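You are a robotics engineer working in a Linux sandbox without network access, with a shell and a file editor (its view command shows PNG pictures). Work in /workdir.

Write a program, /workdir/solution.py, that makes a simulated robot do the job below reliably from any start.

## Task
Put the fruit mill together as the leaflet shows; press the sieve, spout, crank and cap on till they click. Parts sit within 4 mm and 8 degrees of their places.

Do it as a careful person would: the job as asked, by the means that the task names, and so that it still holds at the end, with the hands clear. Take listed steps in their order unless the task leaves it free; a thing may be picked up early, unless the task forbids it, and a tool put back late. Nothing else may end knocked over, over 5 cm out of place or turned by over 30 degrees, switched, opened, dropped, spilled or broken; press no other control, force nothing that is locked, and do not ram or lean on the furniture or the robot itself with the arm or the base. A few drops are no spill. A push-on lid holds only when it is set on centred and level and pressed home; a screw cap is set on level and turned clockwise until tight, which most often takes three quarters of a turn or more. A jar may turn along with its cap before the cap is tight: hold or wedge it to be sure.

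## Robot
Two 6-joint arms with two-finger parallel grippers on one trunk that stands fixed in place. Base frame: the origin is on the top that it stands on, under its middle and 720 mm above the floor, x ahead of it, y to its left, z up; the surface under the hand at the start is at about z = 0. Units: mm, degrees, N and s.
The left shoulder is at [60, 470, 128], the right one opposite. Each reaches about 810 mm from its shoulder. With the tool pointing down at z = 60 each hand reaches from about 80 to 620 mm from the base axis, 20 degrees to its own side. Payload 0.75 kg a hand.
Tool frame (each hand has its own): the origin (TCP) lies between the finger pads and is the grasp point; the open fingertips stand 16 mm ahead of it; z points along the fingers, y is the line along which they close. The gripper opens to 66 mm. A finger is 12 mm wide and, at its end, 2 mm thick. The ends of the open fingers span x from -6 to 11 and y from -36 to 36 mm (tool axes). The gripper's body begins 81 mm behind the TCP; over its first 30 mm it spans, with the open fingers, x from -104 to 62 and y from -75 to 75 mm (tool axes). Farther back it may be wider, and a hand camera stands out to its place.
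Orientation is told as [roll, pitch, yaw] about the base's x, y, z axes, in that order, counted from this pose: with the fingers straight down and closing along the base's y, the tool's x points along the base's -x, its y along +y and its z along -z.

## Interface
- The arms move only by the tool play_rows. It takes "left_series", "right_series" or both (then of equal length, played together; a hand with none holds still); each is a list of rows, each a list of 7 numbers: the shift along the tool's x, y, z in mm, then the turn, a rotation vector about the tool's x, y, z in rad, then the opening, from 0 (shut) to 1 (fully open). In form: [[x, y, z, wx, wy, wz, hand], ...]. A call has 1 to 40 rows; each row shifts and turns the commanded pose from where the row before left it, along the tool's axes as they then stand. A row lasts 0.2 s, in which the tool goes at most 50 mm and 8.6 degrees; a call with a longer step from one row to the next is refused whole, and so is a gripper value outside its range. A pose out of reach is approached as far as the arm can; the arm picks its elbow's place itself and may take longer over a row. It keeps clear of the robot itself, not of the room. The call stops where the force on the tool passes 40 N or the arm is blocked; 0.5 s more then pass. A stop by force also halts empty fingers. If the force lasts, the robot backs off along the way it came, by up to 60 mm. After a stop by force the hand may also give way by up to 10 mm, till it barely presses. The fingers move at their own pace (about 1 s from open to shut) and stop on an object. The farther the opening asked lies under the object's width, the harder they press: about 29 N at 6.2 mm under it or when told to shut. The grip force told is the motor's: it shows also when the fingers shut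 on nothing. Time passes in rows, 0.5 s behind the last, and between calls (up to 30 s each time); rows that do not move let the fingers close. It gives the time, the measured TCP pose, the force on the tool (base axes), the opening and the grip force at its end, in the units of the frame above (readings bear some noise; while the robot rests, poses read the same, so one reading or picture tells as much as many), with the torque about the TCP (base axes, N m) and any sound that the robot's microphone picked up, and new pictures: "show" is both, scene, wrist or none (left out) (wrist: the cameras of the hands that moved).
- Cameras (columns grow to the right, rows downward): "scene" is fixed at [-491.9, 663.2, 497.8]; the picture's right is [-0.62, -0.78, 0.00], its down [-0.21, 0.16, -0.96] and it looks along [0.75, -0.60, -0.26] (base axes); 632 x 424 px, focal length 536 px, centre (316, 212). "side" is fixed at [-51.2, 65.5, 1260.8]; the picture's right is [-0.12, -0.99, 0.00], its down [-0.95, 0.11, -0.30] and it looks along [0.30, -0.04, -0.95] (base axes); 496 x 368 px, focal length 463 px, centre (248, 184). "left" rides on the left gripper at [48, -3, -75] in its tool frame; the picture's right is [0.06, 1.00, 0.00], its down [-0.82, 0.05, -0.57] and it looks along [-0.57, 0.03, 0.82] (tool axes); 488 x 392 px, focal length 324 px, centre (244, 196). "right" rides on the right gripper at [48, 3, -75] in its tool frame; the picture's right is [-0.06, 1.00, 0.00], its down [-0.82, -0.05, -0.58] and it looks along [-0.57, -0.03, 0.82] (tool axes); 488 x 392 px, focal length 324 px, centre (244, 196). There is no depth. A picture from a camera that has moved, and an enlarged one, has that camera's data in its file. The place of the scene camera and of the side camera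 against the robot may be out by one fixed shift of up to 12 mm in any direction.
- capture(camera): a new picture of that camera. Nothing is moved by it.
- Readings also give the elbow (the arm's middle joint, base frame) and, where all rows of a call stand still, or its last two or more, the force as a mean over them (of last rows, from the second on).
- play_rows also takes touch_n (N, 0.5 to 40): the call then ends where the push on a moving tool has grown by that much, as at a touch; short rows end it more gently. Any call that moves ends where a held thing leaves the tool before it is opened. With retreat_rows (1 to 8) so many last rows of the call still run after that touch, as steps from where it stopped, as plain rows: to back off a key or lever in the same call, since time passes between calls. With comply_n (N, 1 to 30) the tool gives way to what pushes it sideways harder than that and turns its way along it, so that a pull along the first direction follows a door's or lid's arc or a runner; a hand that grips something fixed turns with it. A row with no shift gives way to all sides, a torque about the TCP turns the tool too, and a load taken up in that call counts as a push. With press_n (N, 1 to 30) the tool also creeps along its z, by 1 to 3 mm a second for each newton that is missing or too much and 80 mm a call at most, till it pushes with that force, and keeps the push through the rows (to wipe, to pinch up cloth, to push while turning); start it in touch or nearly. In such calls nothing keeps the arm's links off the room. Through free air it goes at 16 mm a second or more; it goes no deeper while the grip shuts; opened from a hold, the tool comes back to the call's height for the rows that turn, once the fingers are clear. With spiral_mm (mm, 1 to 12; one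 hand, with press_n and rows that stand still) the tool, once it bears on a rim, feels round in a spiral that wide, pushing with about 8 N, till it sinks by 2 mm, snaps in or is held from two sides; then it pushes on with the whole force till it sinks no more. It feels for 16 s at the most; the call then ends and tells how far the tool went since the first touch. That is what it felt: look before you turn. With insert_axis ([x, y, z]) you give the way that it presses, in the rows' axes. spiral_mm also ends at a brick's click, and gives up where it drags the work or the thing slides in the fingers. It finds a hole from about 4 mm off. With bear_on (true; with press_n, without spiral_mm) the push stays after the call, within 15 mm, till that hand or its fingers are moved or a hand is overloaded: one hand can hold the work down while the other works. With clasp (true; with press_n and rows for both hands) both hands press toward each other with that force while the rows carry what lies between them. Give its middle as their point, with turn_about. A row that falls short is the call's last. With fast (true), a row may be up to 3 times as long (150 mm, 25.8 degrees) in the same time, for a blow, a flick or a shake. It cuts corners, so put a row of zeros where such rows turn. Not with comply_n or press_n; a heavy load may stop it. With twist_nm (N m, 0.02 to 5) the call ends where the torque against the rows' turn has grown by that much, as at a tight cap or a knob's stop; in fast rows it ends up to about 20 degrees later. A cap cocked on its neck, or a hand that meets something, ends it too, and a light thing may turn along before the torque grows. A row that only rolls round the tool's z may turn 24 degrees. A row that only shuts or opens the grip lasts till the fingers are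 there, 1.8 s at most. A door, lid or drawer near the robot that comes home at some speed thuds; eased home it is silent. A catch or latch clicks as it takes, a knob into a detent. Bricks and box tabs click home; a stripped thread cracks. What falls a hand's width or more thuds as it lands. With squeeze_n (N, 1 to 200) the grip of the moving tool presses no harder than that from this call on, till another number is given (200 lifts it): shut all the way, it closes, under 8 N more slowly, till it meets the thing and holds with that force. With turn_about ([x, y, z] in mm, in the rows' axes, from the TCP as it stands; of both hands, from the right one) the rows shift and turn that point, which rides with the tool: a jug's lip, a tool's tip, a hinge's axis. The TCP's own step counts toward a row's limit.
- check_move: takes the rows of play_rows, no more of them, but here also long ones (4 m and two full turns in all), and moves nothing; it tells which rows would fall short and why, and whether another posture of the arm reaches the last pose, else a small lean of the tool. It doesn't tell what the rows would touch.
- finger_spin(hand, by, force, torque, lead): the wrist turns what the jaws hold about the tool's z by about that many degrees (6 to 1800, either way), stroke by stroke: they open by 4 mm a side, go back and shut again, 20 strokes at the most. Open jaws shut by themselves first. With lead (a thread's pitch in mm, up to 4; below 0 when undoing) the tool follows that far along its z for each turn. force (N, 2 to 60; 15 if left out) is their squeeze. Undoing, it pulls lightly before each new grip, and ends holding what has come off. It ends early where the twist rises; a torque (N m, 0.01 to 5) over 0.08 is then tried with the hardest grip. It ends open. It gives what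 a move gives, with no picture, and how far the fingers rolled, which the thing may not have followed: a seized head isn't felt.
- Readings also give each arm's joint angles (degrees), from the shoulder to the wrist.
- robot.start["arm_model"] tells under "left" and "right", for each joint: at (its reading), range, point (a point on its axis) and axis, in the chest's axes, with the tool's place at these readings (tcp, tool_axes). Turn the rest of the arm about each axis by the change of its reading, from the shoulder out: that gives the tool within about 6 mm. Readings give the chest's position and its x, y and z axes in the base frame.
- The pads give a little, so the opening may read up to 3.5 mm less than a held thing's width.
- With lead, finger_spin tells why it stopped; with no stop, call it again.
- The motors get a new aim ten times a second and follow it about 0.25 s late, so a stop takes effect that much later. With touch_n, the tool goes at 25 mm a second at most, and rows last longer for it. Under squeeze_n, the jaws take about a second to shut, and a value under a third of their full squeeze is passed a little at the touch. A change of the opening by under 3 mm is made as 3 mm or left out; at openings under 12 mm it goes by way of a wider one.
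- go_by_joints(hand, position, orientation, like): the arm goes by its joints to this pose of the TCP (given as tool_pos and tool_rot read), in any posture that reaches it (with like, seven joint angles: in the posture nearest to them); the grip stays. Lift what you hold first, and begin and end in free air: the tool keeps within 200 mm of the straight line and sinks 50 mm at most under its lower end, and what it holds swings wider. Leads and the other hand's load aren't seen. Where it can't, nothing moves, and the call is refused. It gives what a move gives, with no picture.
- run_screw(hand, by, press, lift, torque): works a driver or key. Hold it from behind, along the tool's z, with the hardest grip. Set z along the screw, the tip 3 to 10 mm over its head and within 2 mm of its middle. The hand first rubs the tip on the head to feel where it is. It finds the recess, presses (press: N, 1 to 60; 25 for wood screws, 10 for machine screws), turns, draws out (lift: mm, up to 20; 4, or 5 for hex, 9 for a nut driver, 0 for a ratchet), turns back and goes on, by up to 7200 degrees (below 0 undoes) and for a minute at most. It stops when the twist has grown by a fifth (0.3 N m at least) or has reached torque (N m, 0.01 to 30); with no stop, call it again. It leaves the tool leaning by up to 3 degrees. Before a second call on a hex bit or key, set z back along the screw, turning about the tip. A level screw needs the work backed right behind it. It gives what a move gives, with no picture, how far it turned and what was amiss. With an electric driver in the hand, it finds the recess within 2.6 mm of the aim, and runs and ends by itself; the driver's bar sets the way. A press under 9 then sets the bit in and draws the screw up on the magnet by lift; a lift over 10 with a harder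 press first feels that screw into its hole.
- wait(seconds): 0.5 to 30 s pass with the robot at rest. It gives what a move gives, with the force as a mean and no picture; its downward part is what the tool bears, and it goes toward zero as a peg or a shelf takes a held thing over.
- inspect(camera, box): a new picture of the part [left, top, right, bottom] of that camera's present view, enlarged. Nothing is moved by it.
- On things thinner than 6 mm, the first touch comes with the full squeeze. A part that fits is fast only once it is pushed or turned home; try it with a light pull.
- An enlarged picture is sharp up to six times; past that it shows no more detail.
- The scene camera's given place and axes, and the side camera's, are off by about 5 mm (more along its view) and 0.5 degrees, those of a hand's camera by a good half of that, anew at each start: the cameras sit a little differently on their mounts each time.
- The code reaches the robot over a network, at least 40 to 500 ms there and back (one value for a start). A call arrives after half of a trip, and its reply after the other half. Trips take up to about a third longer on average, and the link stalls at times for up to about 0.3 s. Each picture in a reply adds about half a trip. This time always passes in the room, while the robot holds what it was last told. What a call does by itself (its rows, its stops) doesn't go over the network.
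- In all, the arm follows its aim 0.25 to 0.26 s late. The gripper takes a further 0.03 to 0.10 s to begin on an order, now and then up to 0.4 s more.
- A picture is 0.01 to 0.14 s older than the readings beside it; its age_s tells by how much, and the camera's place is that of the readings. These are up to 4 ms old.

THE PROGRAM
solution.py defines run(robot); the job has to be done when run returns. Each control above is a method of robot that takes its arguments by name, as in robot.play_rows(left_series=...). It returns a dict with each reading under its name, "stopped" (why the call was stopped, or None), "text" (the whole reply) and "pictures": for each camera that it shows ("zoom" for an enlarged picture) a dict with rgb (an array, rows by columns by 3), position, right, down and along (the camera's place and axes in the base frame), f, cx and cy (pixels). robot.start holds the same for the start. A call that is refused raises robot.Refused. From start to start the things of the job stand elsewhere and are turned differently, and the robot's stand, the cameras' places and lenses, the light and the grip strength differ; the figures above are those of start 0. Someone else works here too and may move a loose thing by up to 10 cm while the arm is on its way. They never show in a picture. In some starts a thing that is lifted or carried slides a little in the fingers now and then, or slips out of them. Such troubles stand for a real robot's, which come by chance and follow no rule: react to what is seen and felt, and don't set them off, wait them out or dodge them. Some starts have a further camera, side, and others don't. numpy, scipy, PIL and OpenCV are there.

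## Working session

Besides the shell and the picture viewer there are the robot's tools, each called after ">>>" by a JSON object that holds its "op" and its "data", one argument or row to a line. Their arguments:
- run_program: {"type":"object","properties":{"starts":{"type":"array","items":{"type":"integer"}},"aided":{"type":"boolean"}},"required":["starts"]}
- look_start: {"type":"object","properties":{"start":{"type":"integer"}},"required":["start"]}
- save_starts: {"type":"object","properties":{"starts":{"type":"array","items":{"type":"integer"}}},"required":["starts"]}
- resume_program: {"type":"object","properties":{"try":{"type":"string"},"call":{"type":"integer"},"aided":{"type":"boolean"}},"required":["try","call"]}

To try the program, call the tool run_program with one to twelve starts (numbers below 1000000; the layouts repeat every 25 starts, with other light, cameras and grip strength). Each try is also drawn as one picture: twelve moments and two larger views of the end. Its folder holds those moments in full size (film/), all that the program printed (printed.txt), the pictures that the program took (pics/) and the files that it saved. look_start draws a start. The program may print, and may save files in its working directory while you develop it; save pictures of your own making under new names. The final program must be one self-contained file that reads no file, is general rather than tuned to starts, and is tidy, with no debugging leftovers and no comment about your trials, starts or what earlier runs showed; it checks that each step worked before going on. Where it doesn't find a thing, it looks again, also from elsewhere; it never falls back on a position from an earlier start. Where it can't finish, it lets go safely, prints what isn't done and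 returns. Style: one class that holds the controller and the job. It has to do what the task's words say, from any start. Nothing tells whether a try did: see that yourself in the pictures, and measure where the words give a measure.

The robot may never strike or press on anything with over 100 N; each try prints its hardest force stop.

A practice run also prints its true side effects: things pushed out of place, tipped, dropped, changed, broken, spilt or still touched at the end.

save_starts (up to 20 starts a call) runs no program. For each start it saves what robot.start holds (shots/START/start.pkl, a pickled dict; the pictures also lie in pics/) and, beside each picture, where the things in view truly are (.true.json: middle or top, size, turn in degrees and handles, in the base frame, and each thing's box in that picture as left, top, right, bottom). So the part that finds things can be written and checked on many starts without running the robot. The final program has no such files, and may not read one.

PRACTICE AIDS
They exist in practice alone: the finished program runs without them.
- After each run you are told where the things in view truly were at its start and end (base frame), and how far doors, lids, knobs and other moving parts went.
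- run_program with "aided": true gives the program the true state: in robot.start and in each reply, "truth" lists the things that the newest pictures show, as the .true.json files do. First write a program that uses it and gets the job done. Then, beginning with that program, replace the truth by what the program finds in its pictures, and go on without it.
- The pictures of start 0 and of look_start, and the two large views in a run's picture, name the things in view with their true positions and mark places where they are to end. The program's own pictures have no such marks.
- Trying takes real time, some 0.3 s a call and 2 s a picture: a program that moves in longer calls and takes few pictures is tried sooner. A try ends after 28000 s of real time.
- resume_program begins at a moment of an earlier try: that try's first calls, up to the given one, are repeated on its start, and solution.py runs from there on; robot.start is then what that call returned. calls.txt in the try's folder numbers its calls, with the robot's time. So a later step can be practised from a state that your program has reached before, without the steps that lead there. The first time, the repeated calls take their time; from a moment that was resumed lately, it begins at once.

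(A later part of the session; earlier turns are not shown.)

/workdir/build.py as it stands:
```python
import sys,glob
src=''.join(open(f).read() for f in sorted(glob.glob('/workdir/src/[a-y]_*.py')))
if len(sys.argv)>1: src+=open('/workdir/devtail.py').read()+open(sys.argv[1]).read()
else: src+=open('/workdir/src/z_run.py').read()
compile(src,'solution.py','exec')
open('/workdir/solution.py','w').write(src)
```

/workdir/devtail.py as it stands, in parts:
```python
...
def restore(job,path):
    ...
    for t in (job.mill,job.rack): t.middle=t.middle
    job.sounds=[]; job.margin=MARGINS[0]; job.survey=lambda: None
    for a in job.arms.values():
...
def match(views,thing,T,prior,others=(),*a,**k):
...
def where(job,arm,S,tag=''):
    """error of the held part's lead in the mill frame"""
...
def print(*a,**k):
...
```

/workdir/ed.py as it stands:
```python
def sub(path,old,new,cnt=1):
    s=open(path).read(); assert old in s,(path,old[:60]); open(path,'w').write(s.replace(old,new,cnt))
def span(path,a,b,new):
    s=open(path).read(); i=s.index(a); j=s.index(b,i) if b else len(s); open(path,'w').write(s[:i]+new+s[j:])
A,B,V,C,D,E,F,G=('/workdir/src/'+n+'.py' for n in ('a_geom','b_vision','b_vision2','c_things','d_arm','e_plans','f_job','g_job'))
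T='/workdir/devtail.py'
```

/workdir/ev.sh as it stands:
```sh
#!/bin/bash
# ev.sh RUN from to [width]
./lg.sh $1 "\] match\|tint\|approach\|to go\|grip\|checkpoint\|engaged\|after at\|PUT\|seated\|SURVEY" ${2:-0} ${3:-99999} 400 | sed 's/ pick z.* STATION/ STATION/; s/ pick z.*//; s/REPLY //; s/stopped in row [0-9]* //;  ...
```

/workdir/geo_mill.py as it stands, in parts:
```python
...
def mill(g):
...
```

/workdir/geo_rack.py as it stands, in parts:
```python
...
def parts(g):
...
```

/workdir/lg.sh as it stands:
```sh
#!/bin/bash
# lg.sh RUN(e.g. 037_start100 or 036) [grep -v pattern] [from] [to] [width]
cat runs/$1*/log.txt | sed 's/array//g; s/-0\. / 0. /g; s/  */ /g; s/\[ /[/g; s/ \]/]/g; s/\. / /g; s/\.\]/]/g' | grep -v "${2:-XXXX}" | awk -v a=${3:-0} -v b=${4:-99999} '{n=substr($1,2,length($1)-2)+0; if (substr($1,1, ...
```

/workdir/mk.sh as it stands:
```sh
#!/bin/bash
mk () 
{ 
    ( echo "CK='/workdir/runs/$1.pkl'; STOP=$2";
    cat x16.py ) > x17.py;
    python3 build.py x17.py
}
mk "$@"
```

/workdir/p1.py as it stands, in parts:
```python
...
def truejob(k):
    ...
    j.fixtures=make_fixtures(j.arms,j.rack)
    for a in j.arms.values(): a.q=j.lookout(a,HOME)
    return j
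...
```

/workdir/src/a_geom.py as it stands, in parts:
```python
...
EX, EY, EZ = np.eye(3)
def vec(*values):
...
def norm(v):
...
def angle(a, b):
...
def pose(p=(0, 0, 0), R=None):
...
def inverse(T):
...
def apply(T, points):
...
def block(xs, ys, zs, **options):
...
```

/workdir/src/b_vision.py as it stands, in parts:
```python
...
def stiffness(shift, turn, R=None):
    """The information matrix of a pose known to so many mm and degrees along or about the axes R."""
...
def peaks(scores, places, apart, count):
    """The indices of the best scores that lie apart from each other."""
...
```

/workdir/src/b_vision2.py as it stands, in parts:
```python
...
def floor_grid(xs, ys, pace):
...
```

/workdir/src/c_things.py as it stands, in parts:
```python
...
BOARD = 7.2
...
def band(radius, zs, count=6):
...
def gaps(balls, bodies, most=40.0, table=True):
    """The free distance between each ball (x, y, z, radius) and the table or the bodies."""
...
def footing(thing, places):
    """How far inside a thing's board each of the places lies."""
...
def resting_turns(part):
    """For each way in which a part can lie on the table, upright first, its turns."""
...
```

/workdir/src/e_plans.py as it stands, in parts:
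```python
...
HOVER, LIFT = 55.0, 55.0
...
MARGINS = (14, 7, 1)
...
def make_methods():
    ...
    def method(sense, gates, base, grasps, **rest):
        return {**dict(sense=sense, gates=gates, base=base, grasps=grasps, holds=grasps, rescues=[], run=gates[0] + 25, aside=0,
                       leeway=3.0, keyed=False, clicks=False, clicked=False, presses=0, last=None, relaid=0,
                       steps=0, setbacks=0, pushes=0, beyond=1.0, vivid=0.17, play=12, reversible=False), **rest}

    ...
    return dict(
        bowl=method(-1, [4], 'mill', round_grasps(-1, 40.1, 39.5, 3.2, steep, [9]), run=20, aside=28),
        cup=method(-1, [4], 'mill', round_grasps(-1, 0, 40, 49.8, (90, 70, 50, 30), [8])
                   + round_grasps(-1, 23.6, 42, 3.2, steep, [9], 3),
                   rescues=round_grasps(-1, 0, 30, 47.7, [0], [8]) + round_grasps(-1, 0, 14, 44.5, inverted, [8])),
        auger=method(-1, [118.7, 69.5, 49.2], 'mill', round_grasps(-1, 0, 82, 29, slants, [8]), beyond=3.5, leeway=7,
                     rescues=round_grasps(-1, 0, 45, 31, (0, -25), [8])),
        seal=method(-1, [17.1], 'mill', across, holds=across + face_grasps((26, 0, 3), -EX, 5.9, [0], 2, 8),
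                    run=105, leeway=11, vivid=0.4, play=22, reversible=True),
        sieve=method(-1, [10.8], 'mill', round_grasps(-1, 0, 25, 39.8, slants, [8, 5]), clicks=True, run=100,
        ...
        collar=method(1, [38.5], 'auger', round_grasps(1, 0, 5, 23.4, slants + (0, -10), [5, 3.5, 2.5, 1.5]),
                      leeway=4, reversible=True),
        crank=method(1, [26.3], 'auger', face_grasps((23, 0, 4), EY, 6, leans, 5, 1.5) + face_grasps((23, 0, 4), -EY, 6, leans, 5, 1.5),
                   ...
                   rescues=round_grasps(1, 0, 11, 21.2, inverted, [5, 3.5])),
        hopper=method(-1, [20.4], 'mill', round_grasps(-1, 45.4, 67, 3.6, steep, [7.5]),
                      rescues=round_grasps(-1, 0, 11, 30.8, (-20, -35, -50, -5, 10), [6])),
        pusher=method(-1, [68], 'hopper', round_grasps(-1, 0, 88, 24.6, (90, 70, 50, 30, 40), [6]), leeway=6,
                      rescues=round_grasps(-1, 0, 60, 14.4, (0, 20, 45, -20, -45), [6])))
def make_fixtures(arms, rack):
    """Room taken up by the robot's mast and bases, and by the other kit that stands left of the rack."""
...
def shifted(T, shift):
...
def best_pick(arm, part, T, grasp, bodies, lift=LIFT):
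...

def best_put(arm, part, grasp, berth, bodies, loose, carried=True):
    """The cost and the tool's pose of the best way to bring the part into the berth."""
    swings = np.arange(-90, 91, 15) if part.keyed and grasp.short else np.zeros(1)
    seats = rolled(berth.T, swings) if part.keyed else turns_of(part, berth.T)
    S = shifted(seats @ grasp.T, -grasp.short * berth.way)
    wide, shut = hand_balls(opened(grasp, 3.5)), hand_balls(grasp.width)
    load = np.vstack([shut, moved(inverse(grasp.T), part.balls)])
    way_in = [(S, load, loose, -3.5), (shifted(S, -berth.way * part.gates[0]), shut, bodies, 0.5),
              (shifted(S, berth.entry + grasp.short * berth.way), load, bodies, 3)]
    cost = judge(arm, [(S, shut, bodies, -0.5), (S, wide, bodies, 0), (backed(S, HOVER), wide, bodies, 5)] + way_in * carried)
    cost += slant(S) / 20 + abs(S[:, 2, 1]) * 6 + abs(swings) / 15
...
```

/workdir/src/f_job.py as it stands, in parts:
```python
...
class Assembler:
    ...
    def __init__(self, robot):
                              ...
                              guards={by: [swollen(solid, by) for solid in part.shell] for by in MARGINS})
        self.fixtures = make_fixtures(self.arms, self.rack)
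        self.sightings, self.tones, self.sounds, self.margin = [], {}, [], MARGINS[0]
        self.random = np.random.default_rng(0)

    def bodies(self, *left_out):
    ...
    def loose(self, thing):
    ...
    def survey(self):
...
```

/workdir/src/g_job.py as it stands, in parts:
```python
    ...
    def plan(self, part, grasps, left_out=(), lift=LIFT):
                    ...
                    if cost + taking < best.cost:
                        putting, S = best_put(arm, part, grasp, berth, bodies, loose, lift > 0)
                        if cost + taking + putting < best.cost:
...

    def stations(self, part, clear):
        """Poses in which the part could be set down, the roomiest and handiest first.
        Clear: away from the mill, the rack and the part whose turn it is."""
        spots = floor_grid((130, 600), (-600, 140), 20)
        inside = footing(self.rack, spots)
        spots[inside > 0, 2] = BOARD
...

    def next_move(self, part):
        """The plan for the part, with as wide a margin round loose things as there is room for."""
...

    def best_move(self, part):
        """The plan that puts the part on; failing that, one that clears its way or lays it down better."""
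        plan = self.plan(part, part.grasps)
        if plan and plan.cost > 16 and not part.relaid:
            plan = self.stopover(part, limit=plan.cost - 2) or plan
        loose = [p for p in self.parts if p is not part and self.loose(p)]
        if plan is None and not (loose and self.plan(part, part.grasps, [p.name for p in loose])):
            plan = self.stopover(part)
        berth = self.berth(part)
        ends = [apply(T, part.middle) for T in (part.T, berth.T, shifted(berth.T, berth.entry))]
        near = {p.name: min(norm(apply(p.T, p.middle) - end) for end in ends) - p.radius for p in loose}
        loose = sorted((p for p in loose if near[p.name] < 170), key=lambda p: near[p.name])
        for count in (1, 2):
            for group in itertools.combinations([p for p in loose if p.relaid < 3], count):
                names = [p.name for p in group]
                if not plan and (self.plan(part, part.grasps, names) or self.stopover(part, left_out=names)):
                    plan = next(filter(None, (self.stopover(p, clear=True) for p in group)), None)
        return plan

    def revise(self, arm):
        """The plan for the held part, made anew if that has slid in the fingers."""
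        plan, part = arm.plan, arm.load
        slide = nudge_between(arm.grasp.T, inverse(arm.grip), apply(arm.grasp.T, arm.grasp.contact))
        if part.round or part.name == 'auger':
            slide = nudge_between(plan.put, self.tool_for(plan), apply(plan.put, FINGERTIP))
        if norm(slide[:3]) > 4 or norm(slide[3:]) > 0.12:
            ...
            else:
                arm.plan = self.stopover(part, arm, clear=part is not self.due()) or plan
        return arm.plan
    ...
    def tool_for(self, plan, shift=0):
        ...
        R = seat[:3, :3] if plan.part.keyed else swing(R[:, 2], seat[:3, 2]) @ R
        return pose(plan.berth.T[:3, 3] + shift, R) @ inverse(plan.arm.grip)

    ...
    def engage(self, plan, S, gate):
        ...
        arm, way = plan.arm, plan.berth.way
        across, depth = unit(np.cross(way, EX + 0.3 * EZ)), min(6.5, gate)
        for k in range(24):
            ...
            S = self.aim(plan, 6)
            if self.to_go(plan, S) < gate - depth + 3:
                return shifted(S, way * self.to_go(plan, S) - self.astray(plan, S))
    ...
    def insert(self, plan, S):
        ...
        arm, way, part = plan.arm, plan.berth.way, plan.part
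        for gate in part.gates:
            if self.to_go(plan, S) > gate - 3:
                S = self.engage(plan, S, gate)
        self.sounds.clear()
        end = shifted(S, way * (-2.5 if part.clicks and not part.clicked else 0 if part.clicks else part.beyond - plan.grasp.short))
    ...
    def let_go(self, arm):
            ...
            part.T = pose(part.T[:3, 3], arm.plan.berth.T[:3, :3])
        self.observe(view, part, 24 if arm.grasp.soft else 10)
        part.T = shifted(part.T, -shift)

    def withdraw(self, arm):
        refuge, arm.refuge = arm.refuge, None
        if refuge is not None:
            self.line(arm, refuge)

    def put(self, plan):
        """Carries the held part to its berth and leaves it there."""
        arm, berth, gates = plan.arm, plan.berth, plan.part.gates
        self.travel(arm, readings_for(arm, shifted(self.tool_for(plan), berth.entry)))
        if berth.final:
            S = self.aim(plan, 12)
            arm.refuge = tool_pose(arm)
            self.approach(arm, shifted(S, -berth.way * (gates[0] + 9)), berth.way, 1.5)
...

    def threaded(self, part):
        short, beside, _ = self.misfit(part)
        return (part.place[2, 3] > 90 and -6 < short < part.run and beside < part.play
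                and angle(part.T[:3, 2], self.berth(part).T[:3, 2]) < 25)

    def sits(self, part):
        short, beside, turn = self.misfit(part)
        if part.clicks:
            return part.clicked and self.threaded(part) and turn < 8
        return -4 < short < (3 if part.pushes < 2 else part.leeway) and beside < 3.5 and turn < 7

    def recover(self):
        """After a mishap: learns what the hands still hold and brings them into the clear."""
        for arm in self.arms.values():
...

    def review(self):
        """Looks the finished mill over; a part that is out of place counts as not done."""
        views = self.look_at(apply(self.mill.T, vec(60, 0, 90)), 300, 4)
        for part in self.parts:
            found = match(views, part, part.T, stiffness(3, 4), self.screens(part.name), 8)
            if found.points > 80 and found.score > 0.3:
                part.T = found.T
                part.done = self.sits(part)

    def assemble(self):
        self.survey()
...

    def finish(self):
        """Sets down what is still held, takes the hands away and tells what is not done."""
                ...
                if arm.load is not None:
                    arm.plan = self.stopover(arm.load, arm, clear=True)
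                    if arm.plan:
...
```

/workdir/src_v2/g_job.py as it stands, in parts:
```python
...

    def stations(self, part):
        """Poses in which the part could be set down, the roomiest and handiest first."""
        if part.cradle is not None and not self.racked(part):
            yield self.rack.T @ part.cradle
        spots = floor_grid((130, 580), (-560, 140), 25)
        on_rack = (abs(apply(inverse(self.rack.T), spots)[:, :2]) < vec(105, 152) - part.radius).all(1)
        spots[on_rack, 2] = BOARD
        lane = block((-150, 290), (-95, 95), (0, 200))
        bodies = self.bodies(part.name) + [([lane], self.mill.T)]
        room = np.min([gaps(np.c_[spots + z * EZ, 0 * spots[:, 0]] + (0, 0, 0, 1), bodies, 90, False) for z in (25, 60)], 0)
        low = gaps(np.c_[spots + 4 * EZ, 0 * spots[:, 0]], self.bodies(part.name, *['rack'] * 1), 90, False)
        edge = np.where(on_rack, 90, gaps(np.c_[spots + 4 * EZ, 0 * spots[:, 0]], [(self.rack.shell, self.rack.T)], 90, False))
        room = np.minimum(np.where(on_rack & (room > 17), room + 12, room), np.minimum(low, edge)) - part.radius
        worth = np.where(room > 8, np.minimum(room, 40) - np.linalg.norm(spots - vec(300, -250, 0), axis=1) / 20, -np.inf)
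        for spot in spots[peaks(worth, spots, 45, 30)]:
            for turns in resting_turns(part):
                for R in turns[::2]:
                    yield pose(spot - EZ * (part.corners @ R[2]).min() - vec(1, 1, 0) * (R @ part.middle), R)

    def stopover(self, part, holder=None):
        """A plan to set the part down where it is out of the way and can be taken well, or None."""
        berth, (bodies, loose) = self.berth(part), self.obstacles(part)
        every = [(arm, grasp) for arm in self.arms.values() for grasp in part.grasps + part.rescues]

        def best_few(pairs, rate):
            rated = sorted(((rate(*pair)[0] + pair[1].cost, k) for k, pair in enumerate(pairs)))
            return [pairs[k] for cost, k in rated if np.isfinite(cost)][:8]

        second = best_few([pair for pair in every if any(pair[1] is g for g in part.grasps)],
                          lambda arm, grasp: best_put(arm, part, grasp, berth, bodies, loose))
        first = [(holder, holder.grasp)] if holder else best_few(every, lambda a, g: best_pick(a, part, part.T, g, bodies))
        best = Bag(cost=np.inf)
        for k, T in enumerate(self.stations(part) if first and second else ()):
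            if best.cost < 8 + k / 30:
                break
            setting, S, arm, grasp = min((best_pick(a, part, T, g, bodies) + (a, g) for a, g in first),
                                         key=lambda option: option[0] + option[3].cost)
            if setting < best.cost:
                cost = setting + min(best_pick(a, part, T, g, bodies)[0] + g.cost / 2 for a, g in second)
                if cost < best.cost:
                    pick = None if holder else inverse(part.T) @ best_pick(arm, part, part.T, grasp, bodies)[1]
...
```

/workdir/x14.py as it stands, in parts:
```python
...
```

View /workdir/pics/m.png

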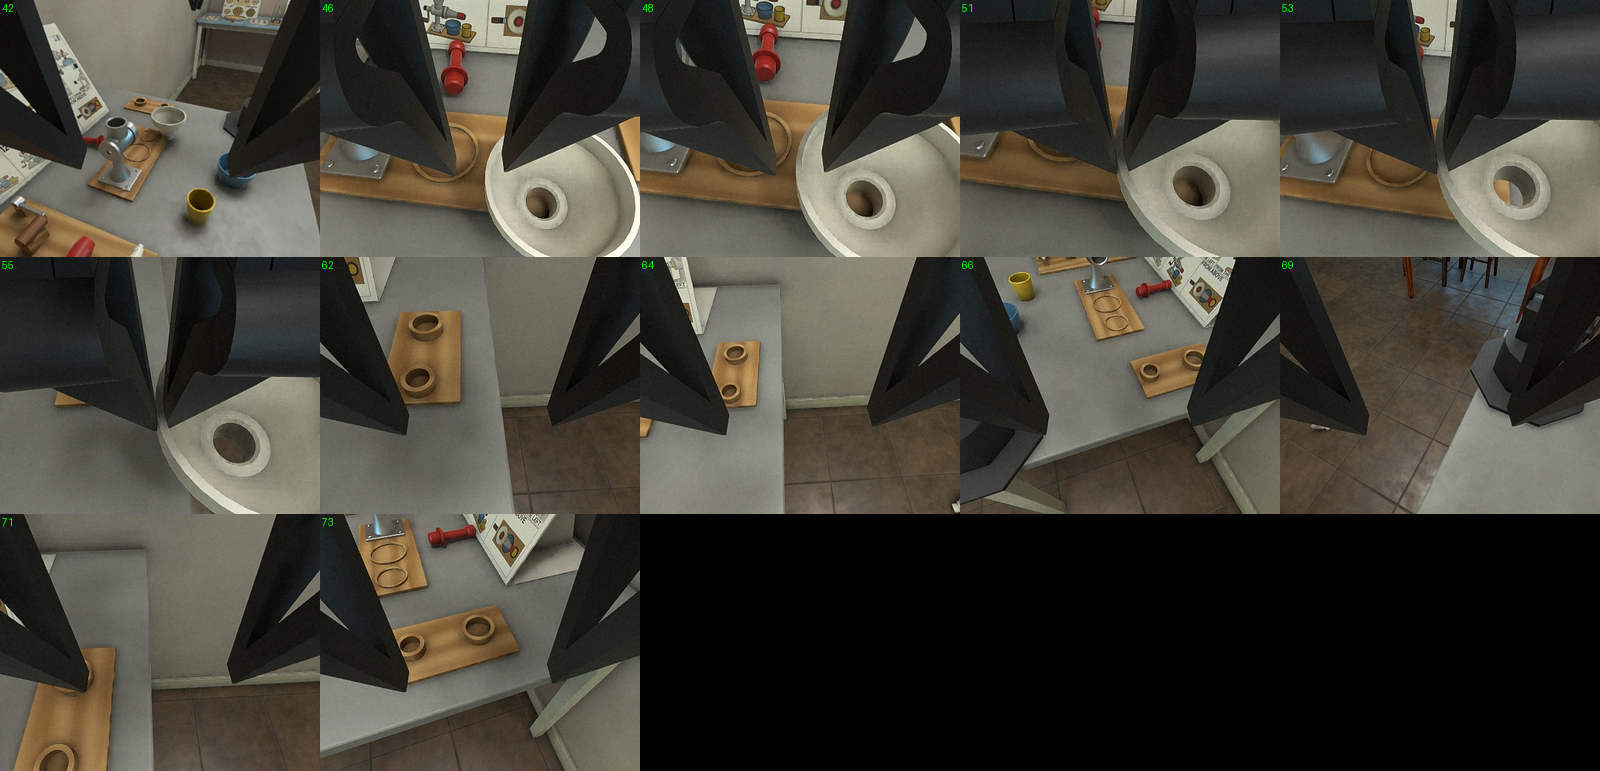

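```bash
cd /workdir; ./lg.sh 043_start108 'match mill\|match loaded\|match rack\|tint' 425 482 190 | cut -c1-150; for s in 107 108 109 112 115 118; do ./lg.sh 043_start$s XXX 0 999 | grep "SITS crank\|SITS bowl\|SITS cap" | tr '\n' ' '; echo; done; ./ev.sh 043_start107 40 100 150;  ./ev.sh 043_start118 375 400 150
```

```text
[426] match pusher 0.49 188 [-0.4 -1.7 0] [-0.1 0 1.1]
[428] approach 0.5/-5.5 0.7/0.4
[429] match pusher 0.5 188 [-0.2 -0.5 0] [0 0 0.1]
[430] approach 0.7/-0.2
[431] grip 0 -> 24.2 32.1
[432] match pusher 0.39 198 [-0.2 -0.4 -0.7] [0 0.3 0]
[433] match pusher 0.39 198 [0 0 -0] [0 0 0]
[433] match hopper 0.37 203 [0.2 -0.1 -0.5] [0 0.1 0]
[433] to go 2.9
[434] seated at [-1.2 0.4 3] rot [0.2 0.4 0.9] aim [3.6 -0.4 11.7] F [-6 4 2] gap 24.2
[435] grip 31.6 -> 32.2 0.0
[437] grip 66.0 -> 65.9 0.1
[438] match pusher 0.48 180 [0.2 1 0] [-0.4 0.1 0]
[438] SITS pusher False [3.5 2.3 0.1] False
[438] pusher: right cost 0.7 g0.0 w24.6 d6.0 pick z[0 0 -1] x[1 0 0] put z[0 0 -1] x[0 1 0]
[439] grip 42.6 -> 43.0 0.1
[442] match pusher 0.45 188 [0.3 0.1 0] [0.2 0.2 0]
[444] approach 0.4/-3.8 0.3/0.0
[445] match pusher 0.41 194 [0.6 -0.2 0] [0 0 -0]
[450] approach 0.8/-0.6 0.6/2.1 0.6/-0.8 0.1/-0.9 0.5/-0.1
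[451] grip 0 -> 24.2 31.9
[452] match pusher 0.34 200 [-0.7 0 -0.3] [-0.3 0.2 0]
[453] match pusher 0.33 200 [0 0 -0] [0 0 0]
[453] match hopper 0.37 197 [0.2 1 -0.5] [0.4 0 0]
[453] to go 3.2
[453] TROUBLE a pose is beyond the right arm
[453] checkpoint trouble453
[454] grip 0 -> 24.2 31.9
[455] match pusher 0.35 199 [0 0 -0.1] [0 0 0]
[456] PUT pusher final
[459] match pusher 0.43 195 [0 -0.1 -0.3] [-0.6 0.1 0]
[459] match hopper 0.49 249 [-0.7 1.2 -0.6] [0.3 0.1 0]
[459] to go 99.8
[461] approach 1.2/-8.0 1.0/-0.4
[462] match pusher 0.4 194 [0 0.1 0.2] [-0.1 0.1 0]
[462] match hopper 0.47 214 [-0.7 1 -0.5] [0.4 0 0]
[462] to go 76.6
[464] approach 1.0/-0.0 0.3/0.2
[466] match pusher 0.4 194 [0 0 -0] [0 0 0]
[466] match hopper 0.45 202 [-0.5 1 -0.5] [0.4 0 0]
[466] to go 60.2
[466] engaged 68 at [0 0 60.2] rot [0 0.2 -0.1] aim [5.6 -2.1 16] F [-10 6 6] gap 24.2
[467] seated at [0.3 -1.2 3.1] rot [0.3 0.7 0] aim [1.7 -0.6 10.6] F [-7 5 7] gap 24.2
[468] grip 31.6 -> 32.2 0.1
[470] grip 66.0 -> 65.9 0.1
[471] match pusher 0.48 169 [0.4 1.3 0] [-0.7 0.3 0]
[471] SITS pusher True [3.3 1.3 0.1] False
[471] checkpoint pusher
[480] match bowl 0.42 424 [1.4 1 -1] [0.8 -1.8 0]
[480] SITS bowl True [-1.1 1.7 2] False
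[480] match cup 0.48 384 [0.6 1.3 1.6] [0.5 0.4 0]
[480] SITS cup True [1.6 1.5 0.7] False
[480] match auger 0.0 0 [0 0 0] [0 0 0]
[480] match seal 0.51 192 [0.2 -0.3 -0.1] [0.7 0 -0.1]
[480] SITS seal True [0.3 0.2 0.7] False
[480] match sieve 0.44 797 [0 -0.5 0.1] [-0.2 0 -0.2]
[480] SITS sieve True [0.5 0.1 0.3] True
[480] match spout 0.47 336 [-0.3 -0.5 0.4] [0.6 0 0.1]
[480] SITS spout True [0.5 0.5 0.6] True
[480] match collar 0.0 0 [0 0 0] [0 0 0]
[480] match crank 0.34 123 [-2.4 0.6 -0.6] [0.2 3.2 0.3]
[480] SITS crank True [0.5 0.9 3.2] True
[480] match cap 0.38 36 [0 0.9 0.4] [-0.6 0 -0.8]
[480] match hopper 0.45 1333 [0 1 -1.2] [-0.5 0.2 -2.6]
[480] SITS hopper True [-1.2 1 0.6] False
[480] match pusher 0.36 840 [-0.9 0.9 0.1] [0 -0.1 0]
[480] SITS pusher True [0.1 1.2 0.1] False
[102] SITS bowl True [0.7 1.9 0.2] False [339] SITS crank True [0.8 0.1 2.7] True [371] SITS cap True [2.9 2.6 0.7] True [467] SITS bowl True [-1.2 1.9 3.2] False [467] SITS crank True [0.3 1.8 4.3] True 
[70] SITS bowl True [0.5 1.2 0.2] False [299] SITS crank True [0.9 2.5 5.9] True [331] SITS cap True [2.7 2.2 0.6] True [480] SITS bowl True [-1.1 1.7 2] False [480] SITS crank True [0.5 0.9 3.2] True 
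[67] SITS bowl True [0.5 1.5 0.3] False [321] SITS crank True [0.7 0.6 2.3] True [364] SITS cap True [3.6 2 0.4] True [491] SITS bowl True [-0.7 1.6 1.7] False [491] SITS crank True [0.6 1.4 7.7] True 
[68] SITS bowl True [0.5 1.8 0.2] False [373] SITS crank True [0.9 0.5 4.4] True [408] SITS cap True [2.7 2.2 0.7] True [517] SITS bowl True [-0.4 1.9 1.1] False [517] SITS crank True [0.8 0.7 3.7] True 
[157] SITS bowl True [0.8 1.5 0.8] False [429] SITS crank True [0.9 0.7 4.1] True [472] SITS cap True [3.3 2 0.3] True 
[93] SITS bowl True [0.5 0.4 0] False [332] SITS crank True [0.5 1.6 2.1] True [377] SITS cap True [1.6 1.9 0.3] True [473] SITS bowl True [-1.1 0.9 1.4] False 
[41] hopper: right cost 3.7 g0.0 w3.6 d7.5 STATION [570 -420 0] z[0 0 1]
[65] bowl: right cost 1.4 g0.0 w3.2 d9.0
[68] TROUBLE the bowl is not where it was seen
[69] FIND AGAIN bowl [224.82 -390.58 22.32]
[77] FOUND bowl [164 -308 23] [0.01 -0.01 1]
[77] bowl: right cost 1.4 g0.0 w3.2 d9.0
[377] SITS cap True [1.6 1.9 0.3] True
[377] hopper: right cost 0.8 g0.0 w3.6 d7.5
[380] TROUBLE the hopper is not where it was seen
[381] FIND AGAIN hopper [230.04 -575.06 37.42]
[389] FOUND hopper [154 -623 38] [0 0.01 1]
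[389] hopper: right cost 0.8 g0.0 w3.6 d7.5
```

```bash
cd /workdir; ./lg.sh 043_start115 'match mill\|match loaded\|match rack\|tint\|match bowl 0.[01]\|approach\|grip' 135 235 190 | cut -c1-150; python3 sm.py 043_start115 3 520 'o_0157_bowl*' 'o_018[0-9]_cup*' | tail -1
```

```text
[139] match bowl 0.3 70 [0.3 0.4 -0.8] [1.7 -0.9 -0.1]
[139] to go 4.1
[142] match bowl 0.31 75 [0.2 -0.1 0] [-0.9 0.3 0]
[142] to go 3.2
[147] match bowl 0.32 72 [-0.1 0.1 -0.2] [0.9 -0.6 0]
[147] to go 3.3
[152] match bowl 0.33 71 [0.1 0.2 -0.5] [0.5 -0.8 -0.1]
[152] to go 2.7
[152] engaged 4 at [0 0 2.7] rot [0.8 0.4 0.2] aim [-3.2 -1.7 -2.8] F [0 0 6] gap 1.8
[153] seated at [1.9 0.4 5.6] rot [-1.6 -1.8 0.4] aim [-4 1 0.3] F [5 -7 2] gap 1.8
[157] match bowl 0.38 195 [-1.3 -2.2 -1.4] [-0.7 -0.3 0]
[157] SITS bowl True [0.8 1.5 0.8] False
[157] checkpoint bowl
[157] cup: right cost 5.3 g2.5 w49.8 d8.0 pick z[-0.2 0.3 -0.9] x[0.5 -0.8 -0.3] put z[0 0.3 -0.9] x[0 -0.9 -0.3]
[160] match cup 0.5 215 [9.2 -4.3 2.2] [-0.8 -0.6 0]
[163] match cup 0.44 228 [0.6 -0.3 0.5] [-0.2 -0.4 0]
[167] match cup 0.4 215 [0.1 0.2 0.2] [0 0.4 0]
[169] match cup 0.4 215 [0 0 -0] [0 0.1 0]
[169] PUT cup final
[171] match cup 0.41 214 [0 -1.3 1.9] [1.2 -0.1 0]
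[171] to go 31.3
[176] match cup 0.4 214 [0 0 0] [0 -0.2 0]
[176] to go 14.0
[179] match cup 0.38 215 [0 -0.1 0] [-0.6 0.1 0]
[179] to go 1.9
[179] engaged 4 at [0 0 1.9] rot [0.1 -0.7 0] aim [-3.2 -1.3 -3.8] F [1 0 11] gap 48.6
[180] seated at [-1.7 1.8 2.2] rot [0.5 0.6 -0.2] aim [-0.3 -1.7 -4.7] F [1 0 13] gap 48.6
[184] match cup 0.53 221 [-0.4 -0.6 -0.1] [-0.6 0.2 0]
[184] SITS cup True [2.3 1.5 0.6] False
[184] checkpoint cup
[184] auger: right cost 4.0 g0.0 w29 d8.0 pick z[0 0.5 -0.9] x[0 -0.9 -0.5] put z[0 0.5 -0.9] x[0 -0.9 -0.5]
[187] match auger 0.32 304 [0 0 -0.1] [0 -0.6 0]
[190] match auger 0.32 268 [0 -0.1 0] [-0.3 -0.1 0]
[196] match auger 0.3 215 [0.1 0.3 -0.2] [0.3 0 -1.4]
[198] match auger 0.29 215 [0 0.1 -0.1] [0 0 0]
[198] PUT auger final
[200] match auger 0.32 214 [0 -0.5 0.3] [-0.3 0 0]
[200] to go 143.1
[204] match auger 0.31 215 [0 0.3 0.2] [0.5 0 0]
[204] to go 128.7
[209] match auger 0.29 215 [0 -0.2 -0.1] [-0.2 0 -0.1]
[209] to go 114.3
[209] engaged 118.7 at [114.3 0 0] rot [0 -0.4 0.4] aim [-6.6 4.3 2.5] F [2 -6 -1] gap 30.2
[215] match auger 0.32 225 [0 -0.1 -0.3] [1.2 0 0.3]
[215] to go 72.8
[221] match auger 0.36 200 [0 0.2 0] [-0.4 -0.1 0]
[221] to go 64.4
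[221] engaged 69.5 at [64.4 0 0] rot [-0.1 -0.3 0.1] aim [-6.5 2.6 0.9] F [3 -6 -1] gap 30.0
[226] match auger 0.3 157 [0 0.2 0] [-0.2 0 -0.1]
[226] to go 44.5
[226] engaged 49.2 at [44.5 0 0] rot [-0.1 -0.2 -0.4] aim [-6.7 1.3 0.9] F [4 -3 -1] gap 30.0
[227] seated at [-2.6 1 -3] rot [-0.1 -0.7 -0.2] aim [-6.5 -0.8 1.1] F [8 -6 2] gap 30.0
[231] match auger 0.3 125 [-0.9 -0.5 -0.6] [-0.4 0.1 -0.4]
[231] SITS auger True [-1.1 1.8 0.9] False
[231] checkpoint auger
[231] seal: right cost 15.4 g1.2 w55.6 d4.0 pick z[0.4 0.6 -0.7] x[0.3 -0.8 -0.6] put z[0 0.6 -0.8] x[0 -0.8 -0.6]
[234] match seal 0.47 203 [0.1 0.3 0.1] [0 0 0.6]
(1040, 418)
```

View /workdir/pics/m.png

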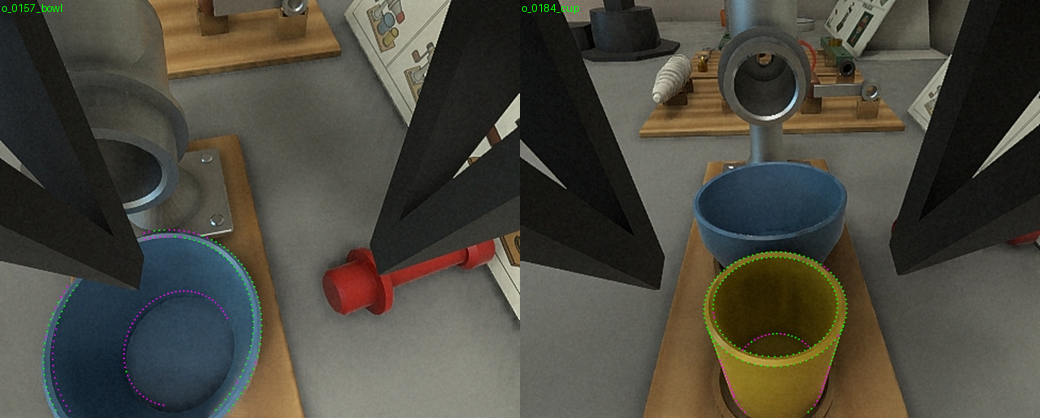

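```bash
cd /workdir; python3 - <<'E'
from ed import *
# table
sub(F,'''        self.fixtures = make_fixtures(self.arms, self.rack)
        self.calibrate_arm(left,''','''        self.fixtures = make_fixtures(self.arms, self.rack)
        standing = [apply(t.T, t.corners if t.place is None else [t.middle]) for t in self.things.values() if t.T is not None]
        self.table = ConvexHull(np.vstack(standing + [right.shoulder, left.shoulder])[:, :2]).equations
        self.calibrate_arm(left,''')
sub(G,'''        spots = floor_grid((130, 600), (-600, 140), 20)
''','''        spots = floor_grid((110, 600), (-600, 140), 20)
        spots = spots[(spots[:, :2] @ self.table[:, :2].T + self.table[:, 2]).max(1) < -20]
''')
sub(F,"        self.sightings, self.tones, self.sounds, self.margin = [], {}, [], MARGINS[0]\n","        self.sightings, self.tones, self.sounds, self.margin, self.table = [], {}, [], MARGINS[0], None\n")
# leeway
sub(E,"leeway=3.0,","leeway=(3, 3.5), bias=np.zeros(3),")
sub(E,"leeway=7,","leeway=(3, 7),"); sub(E,"leeway=11,","leeway=(3, 11),"); sub(E,"leeway=4,","leeway=(3, 4),"); sub(E,"leeway=6,","leeway=(7, 7),")
sub(E,"steep, [7.5]),\n","steep, [7.5]), leeway=(4, 5),\n")
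span(G,"    def threaded(self, part):","    def recover(",'''    def threaded(self, part):
        """Whether the part is so near its seat that it is pushed there rather than fetched."""
        short, beside, _ = self.misfit(part)
        return -6 < short < part.run and beside < part.play and angle(part.T[:3, 2], self.berth(part).T[:3, 2]) < 25

    def sits(self, part):
        """Whether the part is in its place; a little more is allowed once it has been pushed twice."""
        (short, beside, turn), lenient = self.misfit(part), part.pushes > 1
        if part.clicks:
            return part.clicked and self.threaded(part) and turn < (3.5 if part.keyed and self.due() is None and not lenient else 8)
        return -4 < short < part.leeway[lenient] and beside < (3.8 if lenient else 3) and turn < 7

''')
# roll consistency
sub(E,'''def best_put(arm, part, grasp, berth, bodies, loose, carried=True):
    """The cost and the tool's pose of the best way to bring the part into the berth."""
''','''def best_put(arm, part, grasp, berth, bodies, loose, start=None):
    """The cost and the tool's pose of the best way to carry the part into the berth, or to push it there from start."""
''')
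sub(E,'''    S = shifted(seats @ grasp.T, -grasp.short * berth.way)
''','''    S = shifted(seats @ grasp.T, -grasp.short * berth.way)
    if start is not None:
        k = (S[:, :3, :3] * start[:3, :3]).sum((1, 2)).argmax()
        S, swings = S[[k]], swings[[k % len(swings)]]
''')
sub(E,"+ way_in * carried)","+ way_in * (start is None))")
sub(G,"best_put(arm, part, grasp, berth, bodies, loose, lift > 0)","best_put(arm, part, grasp, berth, bodies, loose, None if lift else G)")
# board parts
sub(G,"min(6.5, gate)","min(6.5, gate - 1)")
sub(G,"if self.to_go(plan, S) < gate - depth + 3:","if self.to_go(plan, S) < max(gate - depth + 3, 6):")
sub(G,'''        for gate in part.gates:
            if self.to_go(plan, S) > gate - 3:
                S = self.engage(plan, S, gate)
''','''        if part.standing:
            self.engage(plan, S, part.gates[0])
            return
        for gate in part.gates:
            if self.to_go(plan, S) > gate - 3:
                S = self.engage(plan, S, gate)
''')
sub(E,"reversible=False)","reversible=False, standing=False)")
sub(E,"run=20, aside=28)","run=20, aside=28, standing=True)")
sub(E,"steep, [9], 3),\n","steep, [9], 3), standing=True,\n")
sub(G,"return pose(plan.berth.T[:3, 3] + shift, R) @ inverse(plan.arm.grip)","return pose(plan.berth.T[:3, 3] + shift + plan.part.bias * plan.berth.final, R) @ inverse(plan.arm.grip)")
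sub(G,'''        self.observe(view, part, 24 if arm.grasp.soft else 10)
        part.T = shifted(part.T, -shift)
''','''        self.observe(view, part, 24 if arm.grasp.soft else 10)
        part.T = shifted(part.T, -shift)
        if final and part.standing:
            self.measure([part], apply(part.T, part.middle), 250, 2)
            miss = (apply(arm.plan.berth.T, part.middle) - apply(part.T, part.middle)) * (1, 1, 0)
            part.bias = (part.bias + miss / 2).clip(-4, 4)

    def measure(self, parts, point, distance, count):
        """Takes the places of parts on the mill from several views of a point."""
        views = self.look_at(point, distance, count)
        for part in parts:
            found = match(views, part, part.T, stiffness(3, 5), self.screens(part.name), 8)
            if found.points > 80 and found.score > 0.27:
                part.T = found.T
''')
span(G,"    def review(self):","    def assemble(",'''    def review(self):
        """Looks the finished mill over; a part that is out of place counts as not done."""
        self.measure(self.parts, apply(self.mill.T, vec(60, 0, 90)), 300, 4)
        crank = self.things['crank']
        self.measure([crank], apply(crank.T, crank.middle), 230, 3)
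        for part, sits in [(part, self.sits(part)) for part in self.parts]:
            part.done = sits

''')
E
grep -n "reviewed" src/g_job.py
```

```text
500:        reviewed, troubled = False, False
501:        while self.due() or not reviewed:
508:                    reviewed = True
```

```bash
cd /workdir; python3 - <<'E'
from ed import *
sub(G,'''            return part.clicked and self.threaded(part) and turn < (3.5 if part.keyed and self.due() is None and not lenient else 8)
''','''            trimming = part.keyed and self.things['cap'].done and part.pushes < 4
            return part.clicked and self.threaded(part) and turn < (3.5 if trimming else 8)
''')
span(G,"    def review(self):","    def finish(",'''    def review(self):
        """Looks the finished mill over; a part that is out of place counts as not done. Tells whether all is well."""
        self.measure(self.parts, apply(self.mill.T, vec(60, 0, 90)), 300, 4)
        crank = self.things['crank']
        self.measure([crank], apply(crank.T, crank.middle), 230, 3)
        for part in self.parts:
            part.pushes = max(part.pushes, 2)
            part.done = self.sits(part)
        return self.due() is None

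    def assemble(self):
        self.survey()
        reviews, troubled = 0, False
        while True:
            part = self.due()
            try:
                if troubled:
                    troubled = False
                    self.recover()
                if part is None:
                    reviews += 1
                    if reviews > 3 or self.review():
                        return
                elif part.setbacks < SETBACKS and part.steps < 40:
                    part.steps += 1
                    self.advance(part)
                else:
                    return
            except (Trouble, self.robot.Refused) as trouble:
                print(trouble)
                troubled = True
                if part is not None:
                    part.setbacks += 1

''')
sub(T,"job.margin=MARGINS[0];","job.margin=MARGINS[0]; job.table=job.table if job.table is not None else ConvexHull(np.vstack([apply(t.T,t.corners) for t in job.things.values() if t.T is not None]+[a.shoulder for a in job.arms.values()])[:,:2]).equations;")
sub('p1.py',"    for a in j.arms.values(): a.q=","    j.table=ConvexHull(np.vstack([apply(t.T,t.corners if t.place is None else [t.middle]) for t in j.things.values() if t.T is not None]+[a.shoulder for a in j.arms.values()])[:,:2]).equations\n    for a in j.arms.values(): a.q=")
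E
python3 build.py x14.py; export OMP_NUM_THREADS=1; timeout 300 python3 p1.py "[1,5,7,15,16,18,19,22,24]"; tail -4 runs/043_start109/calls.txt; grep checkpoint runs/043_start109/log.txt | tail -3; ./mk.sh 043_start109/ck_pusher 11
```

```text
1 [ 355. -128.] hop6>110,-180 capL11 hop2 pus5
5 [ 355. -228.] col11>250,-214 cap12 hop1 pus5
7 [ 305. -128.] pus6>150,-200 pus6>150,-200 pus6>150,-200 bowl:NONE cup13 capL10 hop1 pus2
15 [ 355. -128.] pus16>110,-20 pus14>110,-20(6s) pus14>110,-20 bowl:NONE hop4>170,-320 sea14 cra14 capL11 hop1 pus8
16 [ 355. -178.] pus4>150,-240 pus4>150,-240 pus4>150,-240 bowl:NONE cup:NONE hop4>190,-340 colL10 cap14 hop1 pus1
18 [ 355. -278.] bowl:NONE cup:NONE pus4>190,-320 col13 hop1 pus1
19 [ 355. -178.] pus4>150,-260 colL10 cap14 hop4 pus1
22 [ 355. -228.] col10>250,-214 hop1 pus1
24 [ 305. -128.] hop4>110,-280 cra10 capL10 hop1 pus1
490 1210.1 s play_rows
491 1210.5 s capture
492 1218.9 s play_rows
493 1220.8 s play_rows
[389] checkpoint hopper
[450] checkpoint trouble450
[482] checkpoint pusher
```

```bash
cd /workdir; python3 - <<'E'
from ed import *
span(G,"    def stations(self, part","    def next_move(",'''    def stations(self, part):
        """Poses in which the part could be set down, the roomiest and handiest first."""
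        spots = floor_grid((110, 600), (-600, 140), 20)
        spots = spots[(spots[:, :2] @ self.table[:, :2].T + self.table[:, 2]).max(1) < -20]
        inside = footing(self.rack, spots)
        spots[inside > 0, 2] = BOARD

        def room_among(bodies):
            return np.min([gaps(np.c_[spots + z * EZ, np.zeros(len(spots))], bodies, 150, False) for z in (3, 35)], 0) - part.radius

        room = np.minimum(room_among(self.bodies(part.name, 'rack') + [(self.rack.shell[1:], self.rack.T)]), abs(inside) - part.radius)
        worth = np.minimum(room, 35) - np.linalg.norm(spots - vec(330, -200, 0), axis=1) / 12
        if part is not self.due():
            busy = [([block((-150, 290), (-95, 95), (-200, 200))], self.mill.T), ([block((-190, 190), (-200, 200), (-200, 200))], self.rack.T)]
            busy += [([block((-110, 110), (-110, 110), (-200, 200))], pose(p.T[:3, 3]))
                     for p in self.parts[:2] + [self.due() or part] if p is not part and self.loose(p)]
            worth += sum(np.minimum(room_among([zone]), 0) for zone in busy) / 2
        for spot in spots[peaks(np.where(room > 0, worth, -np.inf), spots, 40, 30)]:
            for turns in resting_turns(part):
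                for R in turns[::2]:
                    yield pose(spot - EZ * (part.corners @ R[2]).min() - vec(1, 1, 0) * (R @ part.middle), R)

    def stopover(self, part, holder=None, limit=np.inf, left_out=(), helps=lambda T: True):
        """A plan to set the part down where it can be taken well and where that helps, or None."""
        berth, (bodies, loose) = self.berth(part), self.obstacles(part, left_out)

        def best_few(grasps, rate):
            rated = [(rate(arm, grasp)[0] + grasp.cost, arm, grasp) for arm in self.arms.values() for grasp in grasps]
            rated = sorted((option for option in rated if option[0] < limit), key=lambda option: option[0])
            return [option for k, option in enumerate(rated)
                    if not any(o[1] is option[1] and angle(o[2].T[:3, 2], option[2].T[:3, 2]) < 15
                               and o[2].T[:3, 1] @ option[2].T[:3, 1] > 0 for o in rated[:k])][:8]

        def cheapest(options, T):
            rated = [(cost + taking, S, arm, grasp) for cost, arm, grasp in options
                     for taking, S in [best_pick(arm, part, T, grasp, bodies)]]
            return min(rated, key=lambda option: option[0])

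        first = [(0, holder, holder.grasp)] if holder else best_few(
            part.grasps + part.rescues, lambda arm, grasp: best_pick(arm, part, part.T, grasp, bodies))
        second = best_few(part.grasps, lambda arm, grasp: best_put(arm, part, grasp, berth, bodies, loose))
        best, useless = None, []
        for k, T in zip(range(200), self.stations(part) if first and second else ()):
            spot = apply(T, part.middle)
            if best and limit < 6 + first[0][0] / 3 + second[0][0] + k / (30 if part is self.due() else 3):
                break
            if any(norm((spot - other)[:2]) < 5 for other in useless):
                continue
            setting, S, arm, grasp = cheapest(first, T)
            cost = 3 + setting / 3
            if cost + second[0][0] < limit and (cost := cost + cheapest(second, T)[0]) < limit:
                if not helps(T):
                    useless.append(spot)
                    continue
                pick = None if holder else inverse(part.T) @ best_pick(arm, part, part.T, grasp, bodies)[1]
                limit, best = cost, Bag(cost=cost, part=part, arm=arm, grasp=grasp, pick=pick, put=S,
                                        berth=Bag(T=T, way=-EZ, final=False, entry=LIFT * EZ))
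        return best

''')
span(G,"    def best_move(self, part):","    def revise(",'''    def best_move(self, part):
        """The plan that puts the part on; failing that, one that lays it down better or clears its way."""
        plan = self.plan(part, part.grasps)
        if plan and plan.cost > 16 and not part.relaid:
            plan = self.stopover(part, limit=plan.cost - 2) or plan
        berth = self.berth(part)
        ends = [apply(T, part.middle) for T in (part.T, berth.T, shifted(berth.T, berth.entry))]
        near = {p.name: min(norm(apply(p.T, p.middle) - end) for end in ends) - p.radius
                for p in self.parts if p is not part and self.loose(p) and p.relaid < 3}
        names = sorted((name for name in near if near[name] < 170), key=near.get)
        plan = plan or self.stopover(part)
        for group in [*itertools.permutations(names, 1), *itertools.permutations(names[:3], 2)]:
            other = self.things[group[0]]
            if not plan and self.feasible(part, group, other, other.T):
                plan = self.stopover(other, helps=lambda T: self.feasible(part, group[1:], other, T))
        return plan

    def feasible(self, part, left_out, other, T):
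        """Whether the part could be handled if some things were gone and another one stood at T."""
        truly, other.T = other.T, T
        plan = self.plan(part, part.grasps, left_out) or self.stopover(part, left_out=left_out)
        other.T = truly
        return plan is not None

''')
sub(G,"self.stopover(part, arm, clear=part is not self.due())","self.stopover(part, arm)")
sub(G,"self.stopover(arm.load, arm, clear=True)","self.stopover(arm.load, arm)")
sub(F,"np.vstack(standing + [right.shoulder, left.shoulder])","np.vstack(standing + [arm.shoulder + band(50, [0]) for arm in (left, right)])")
sub('p1.py',"[a.shoulder for a","[a.shoulder+band(50,[0]) for a")
E
python3 build.py x14.py; export OMP_NUM_THREADS=1; (timeout 560 python3 p1.py "range(0,25,2)" > /tmp/a.out 2>&1 &  timeout 560 python3 p1.py "range(1,25,2)" > /tmp/b.out 2>&1; wait); cat /tmp/a.out /tmp/b.out | sort -n | sed 's/\[.*\]//; s/ hop1 pus1$//; s/ capL1.//; s/ colL10//; s/ cra10//'
```

```text
0  cap13
1  hop7>110,-160 hop3 pus5
2  cap13
3 
4  cap15
5  col11>250,-214 cap12 hop1 pus5
6 
7  hop9>518,136 cup13 hop5 pus1
8  hop8 pus1
9  hop8 pus1
10  cra9 hop4 pus5
11 
12  hop4 pus9
13 
14  hop4 pus1
15  hop4>290,-440 sea14 cra14 hop1 pus13>186,-238(7s) pus10
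16  hop9>530,133 cap14 hop4 pus1
17 
18  pus15>570,-40 col13 hop1 pus9
19  pus4>210,-300 cap14 hop4 pus1
20 
21  hop8 pus1
22  col10>250,-214
23  col9
24  hop4>130,-280
```

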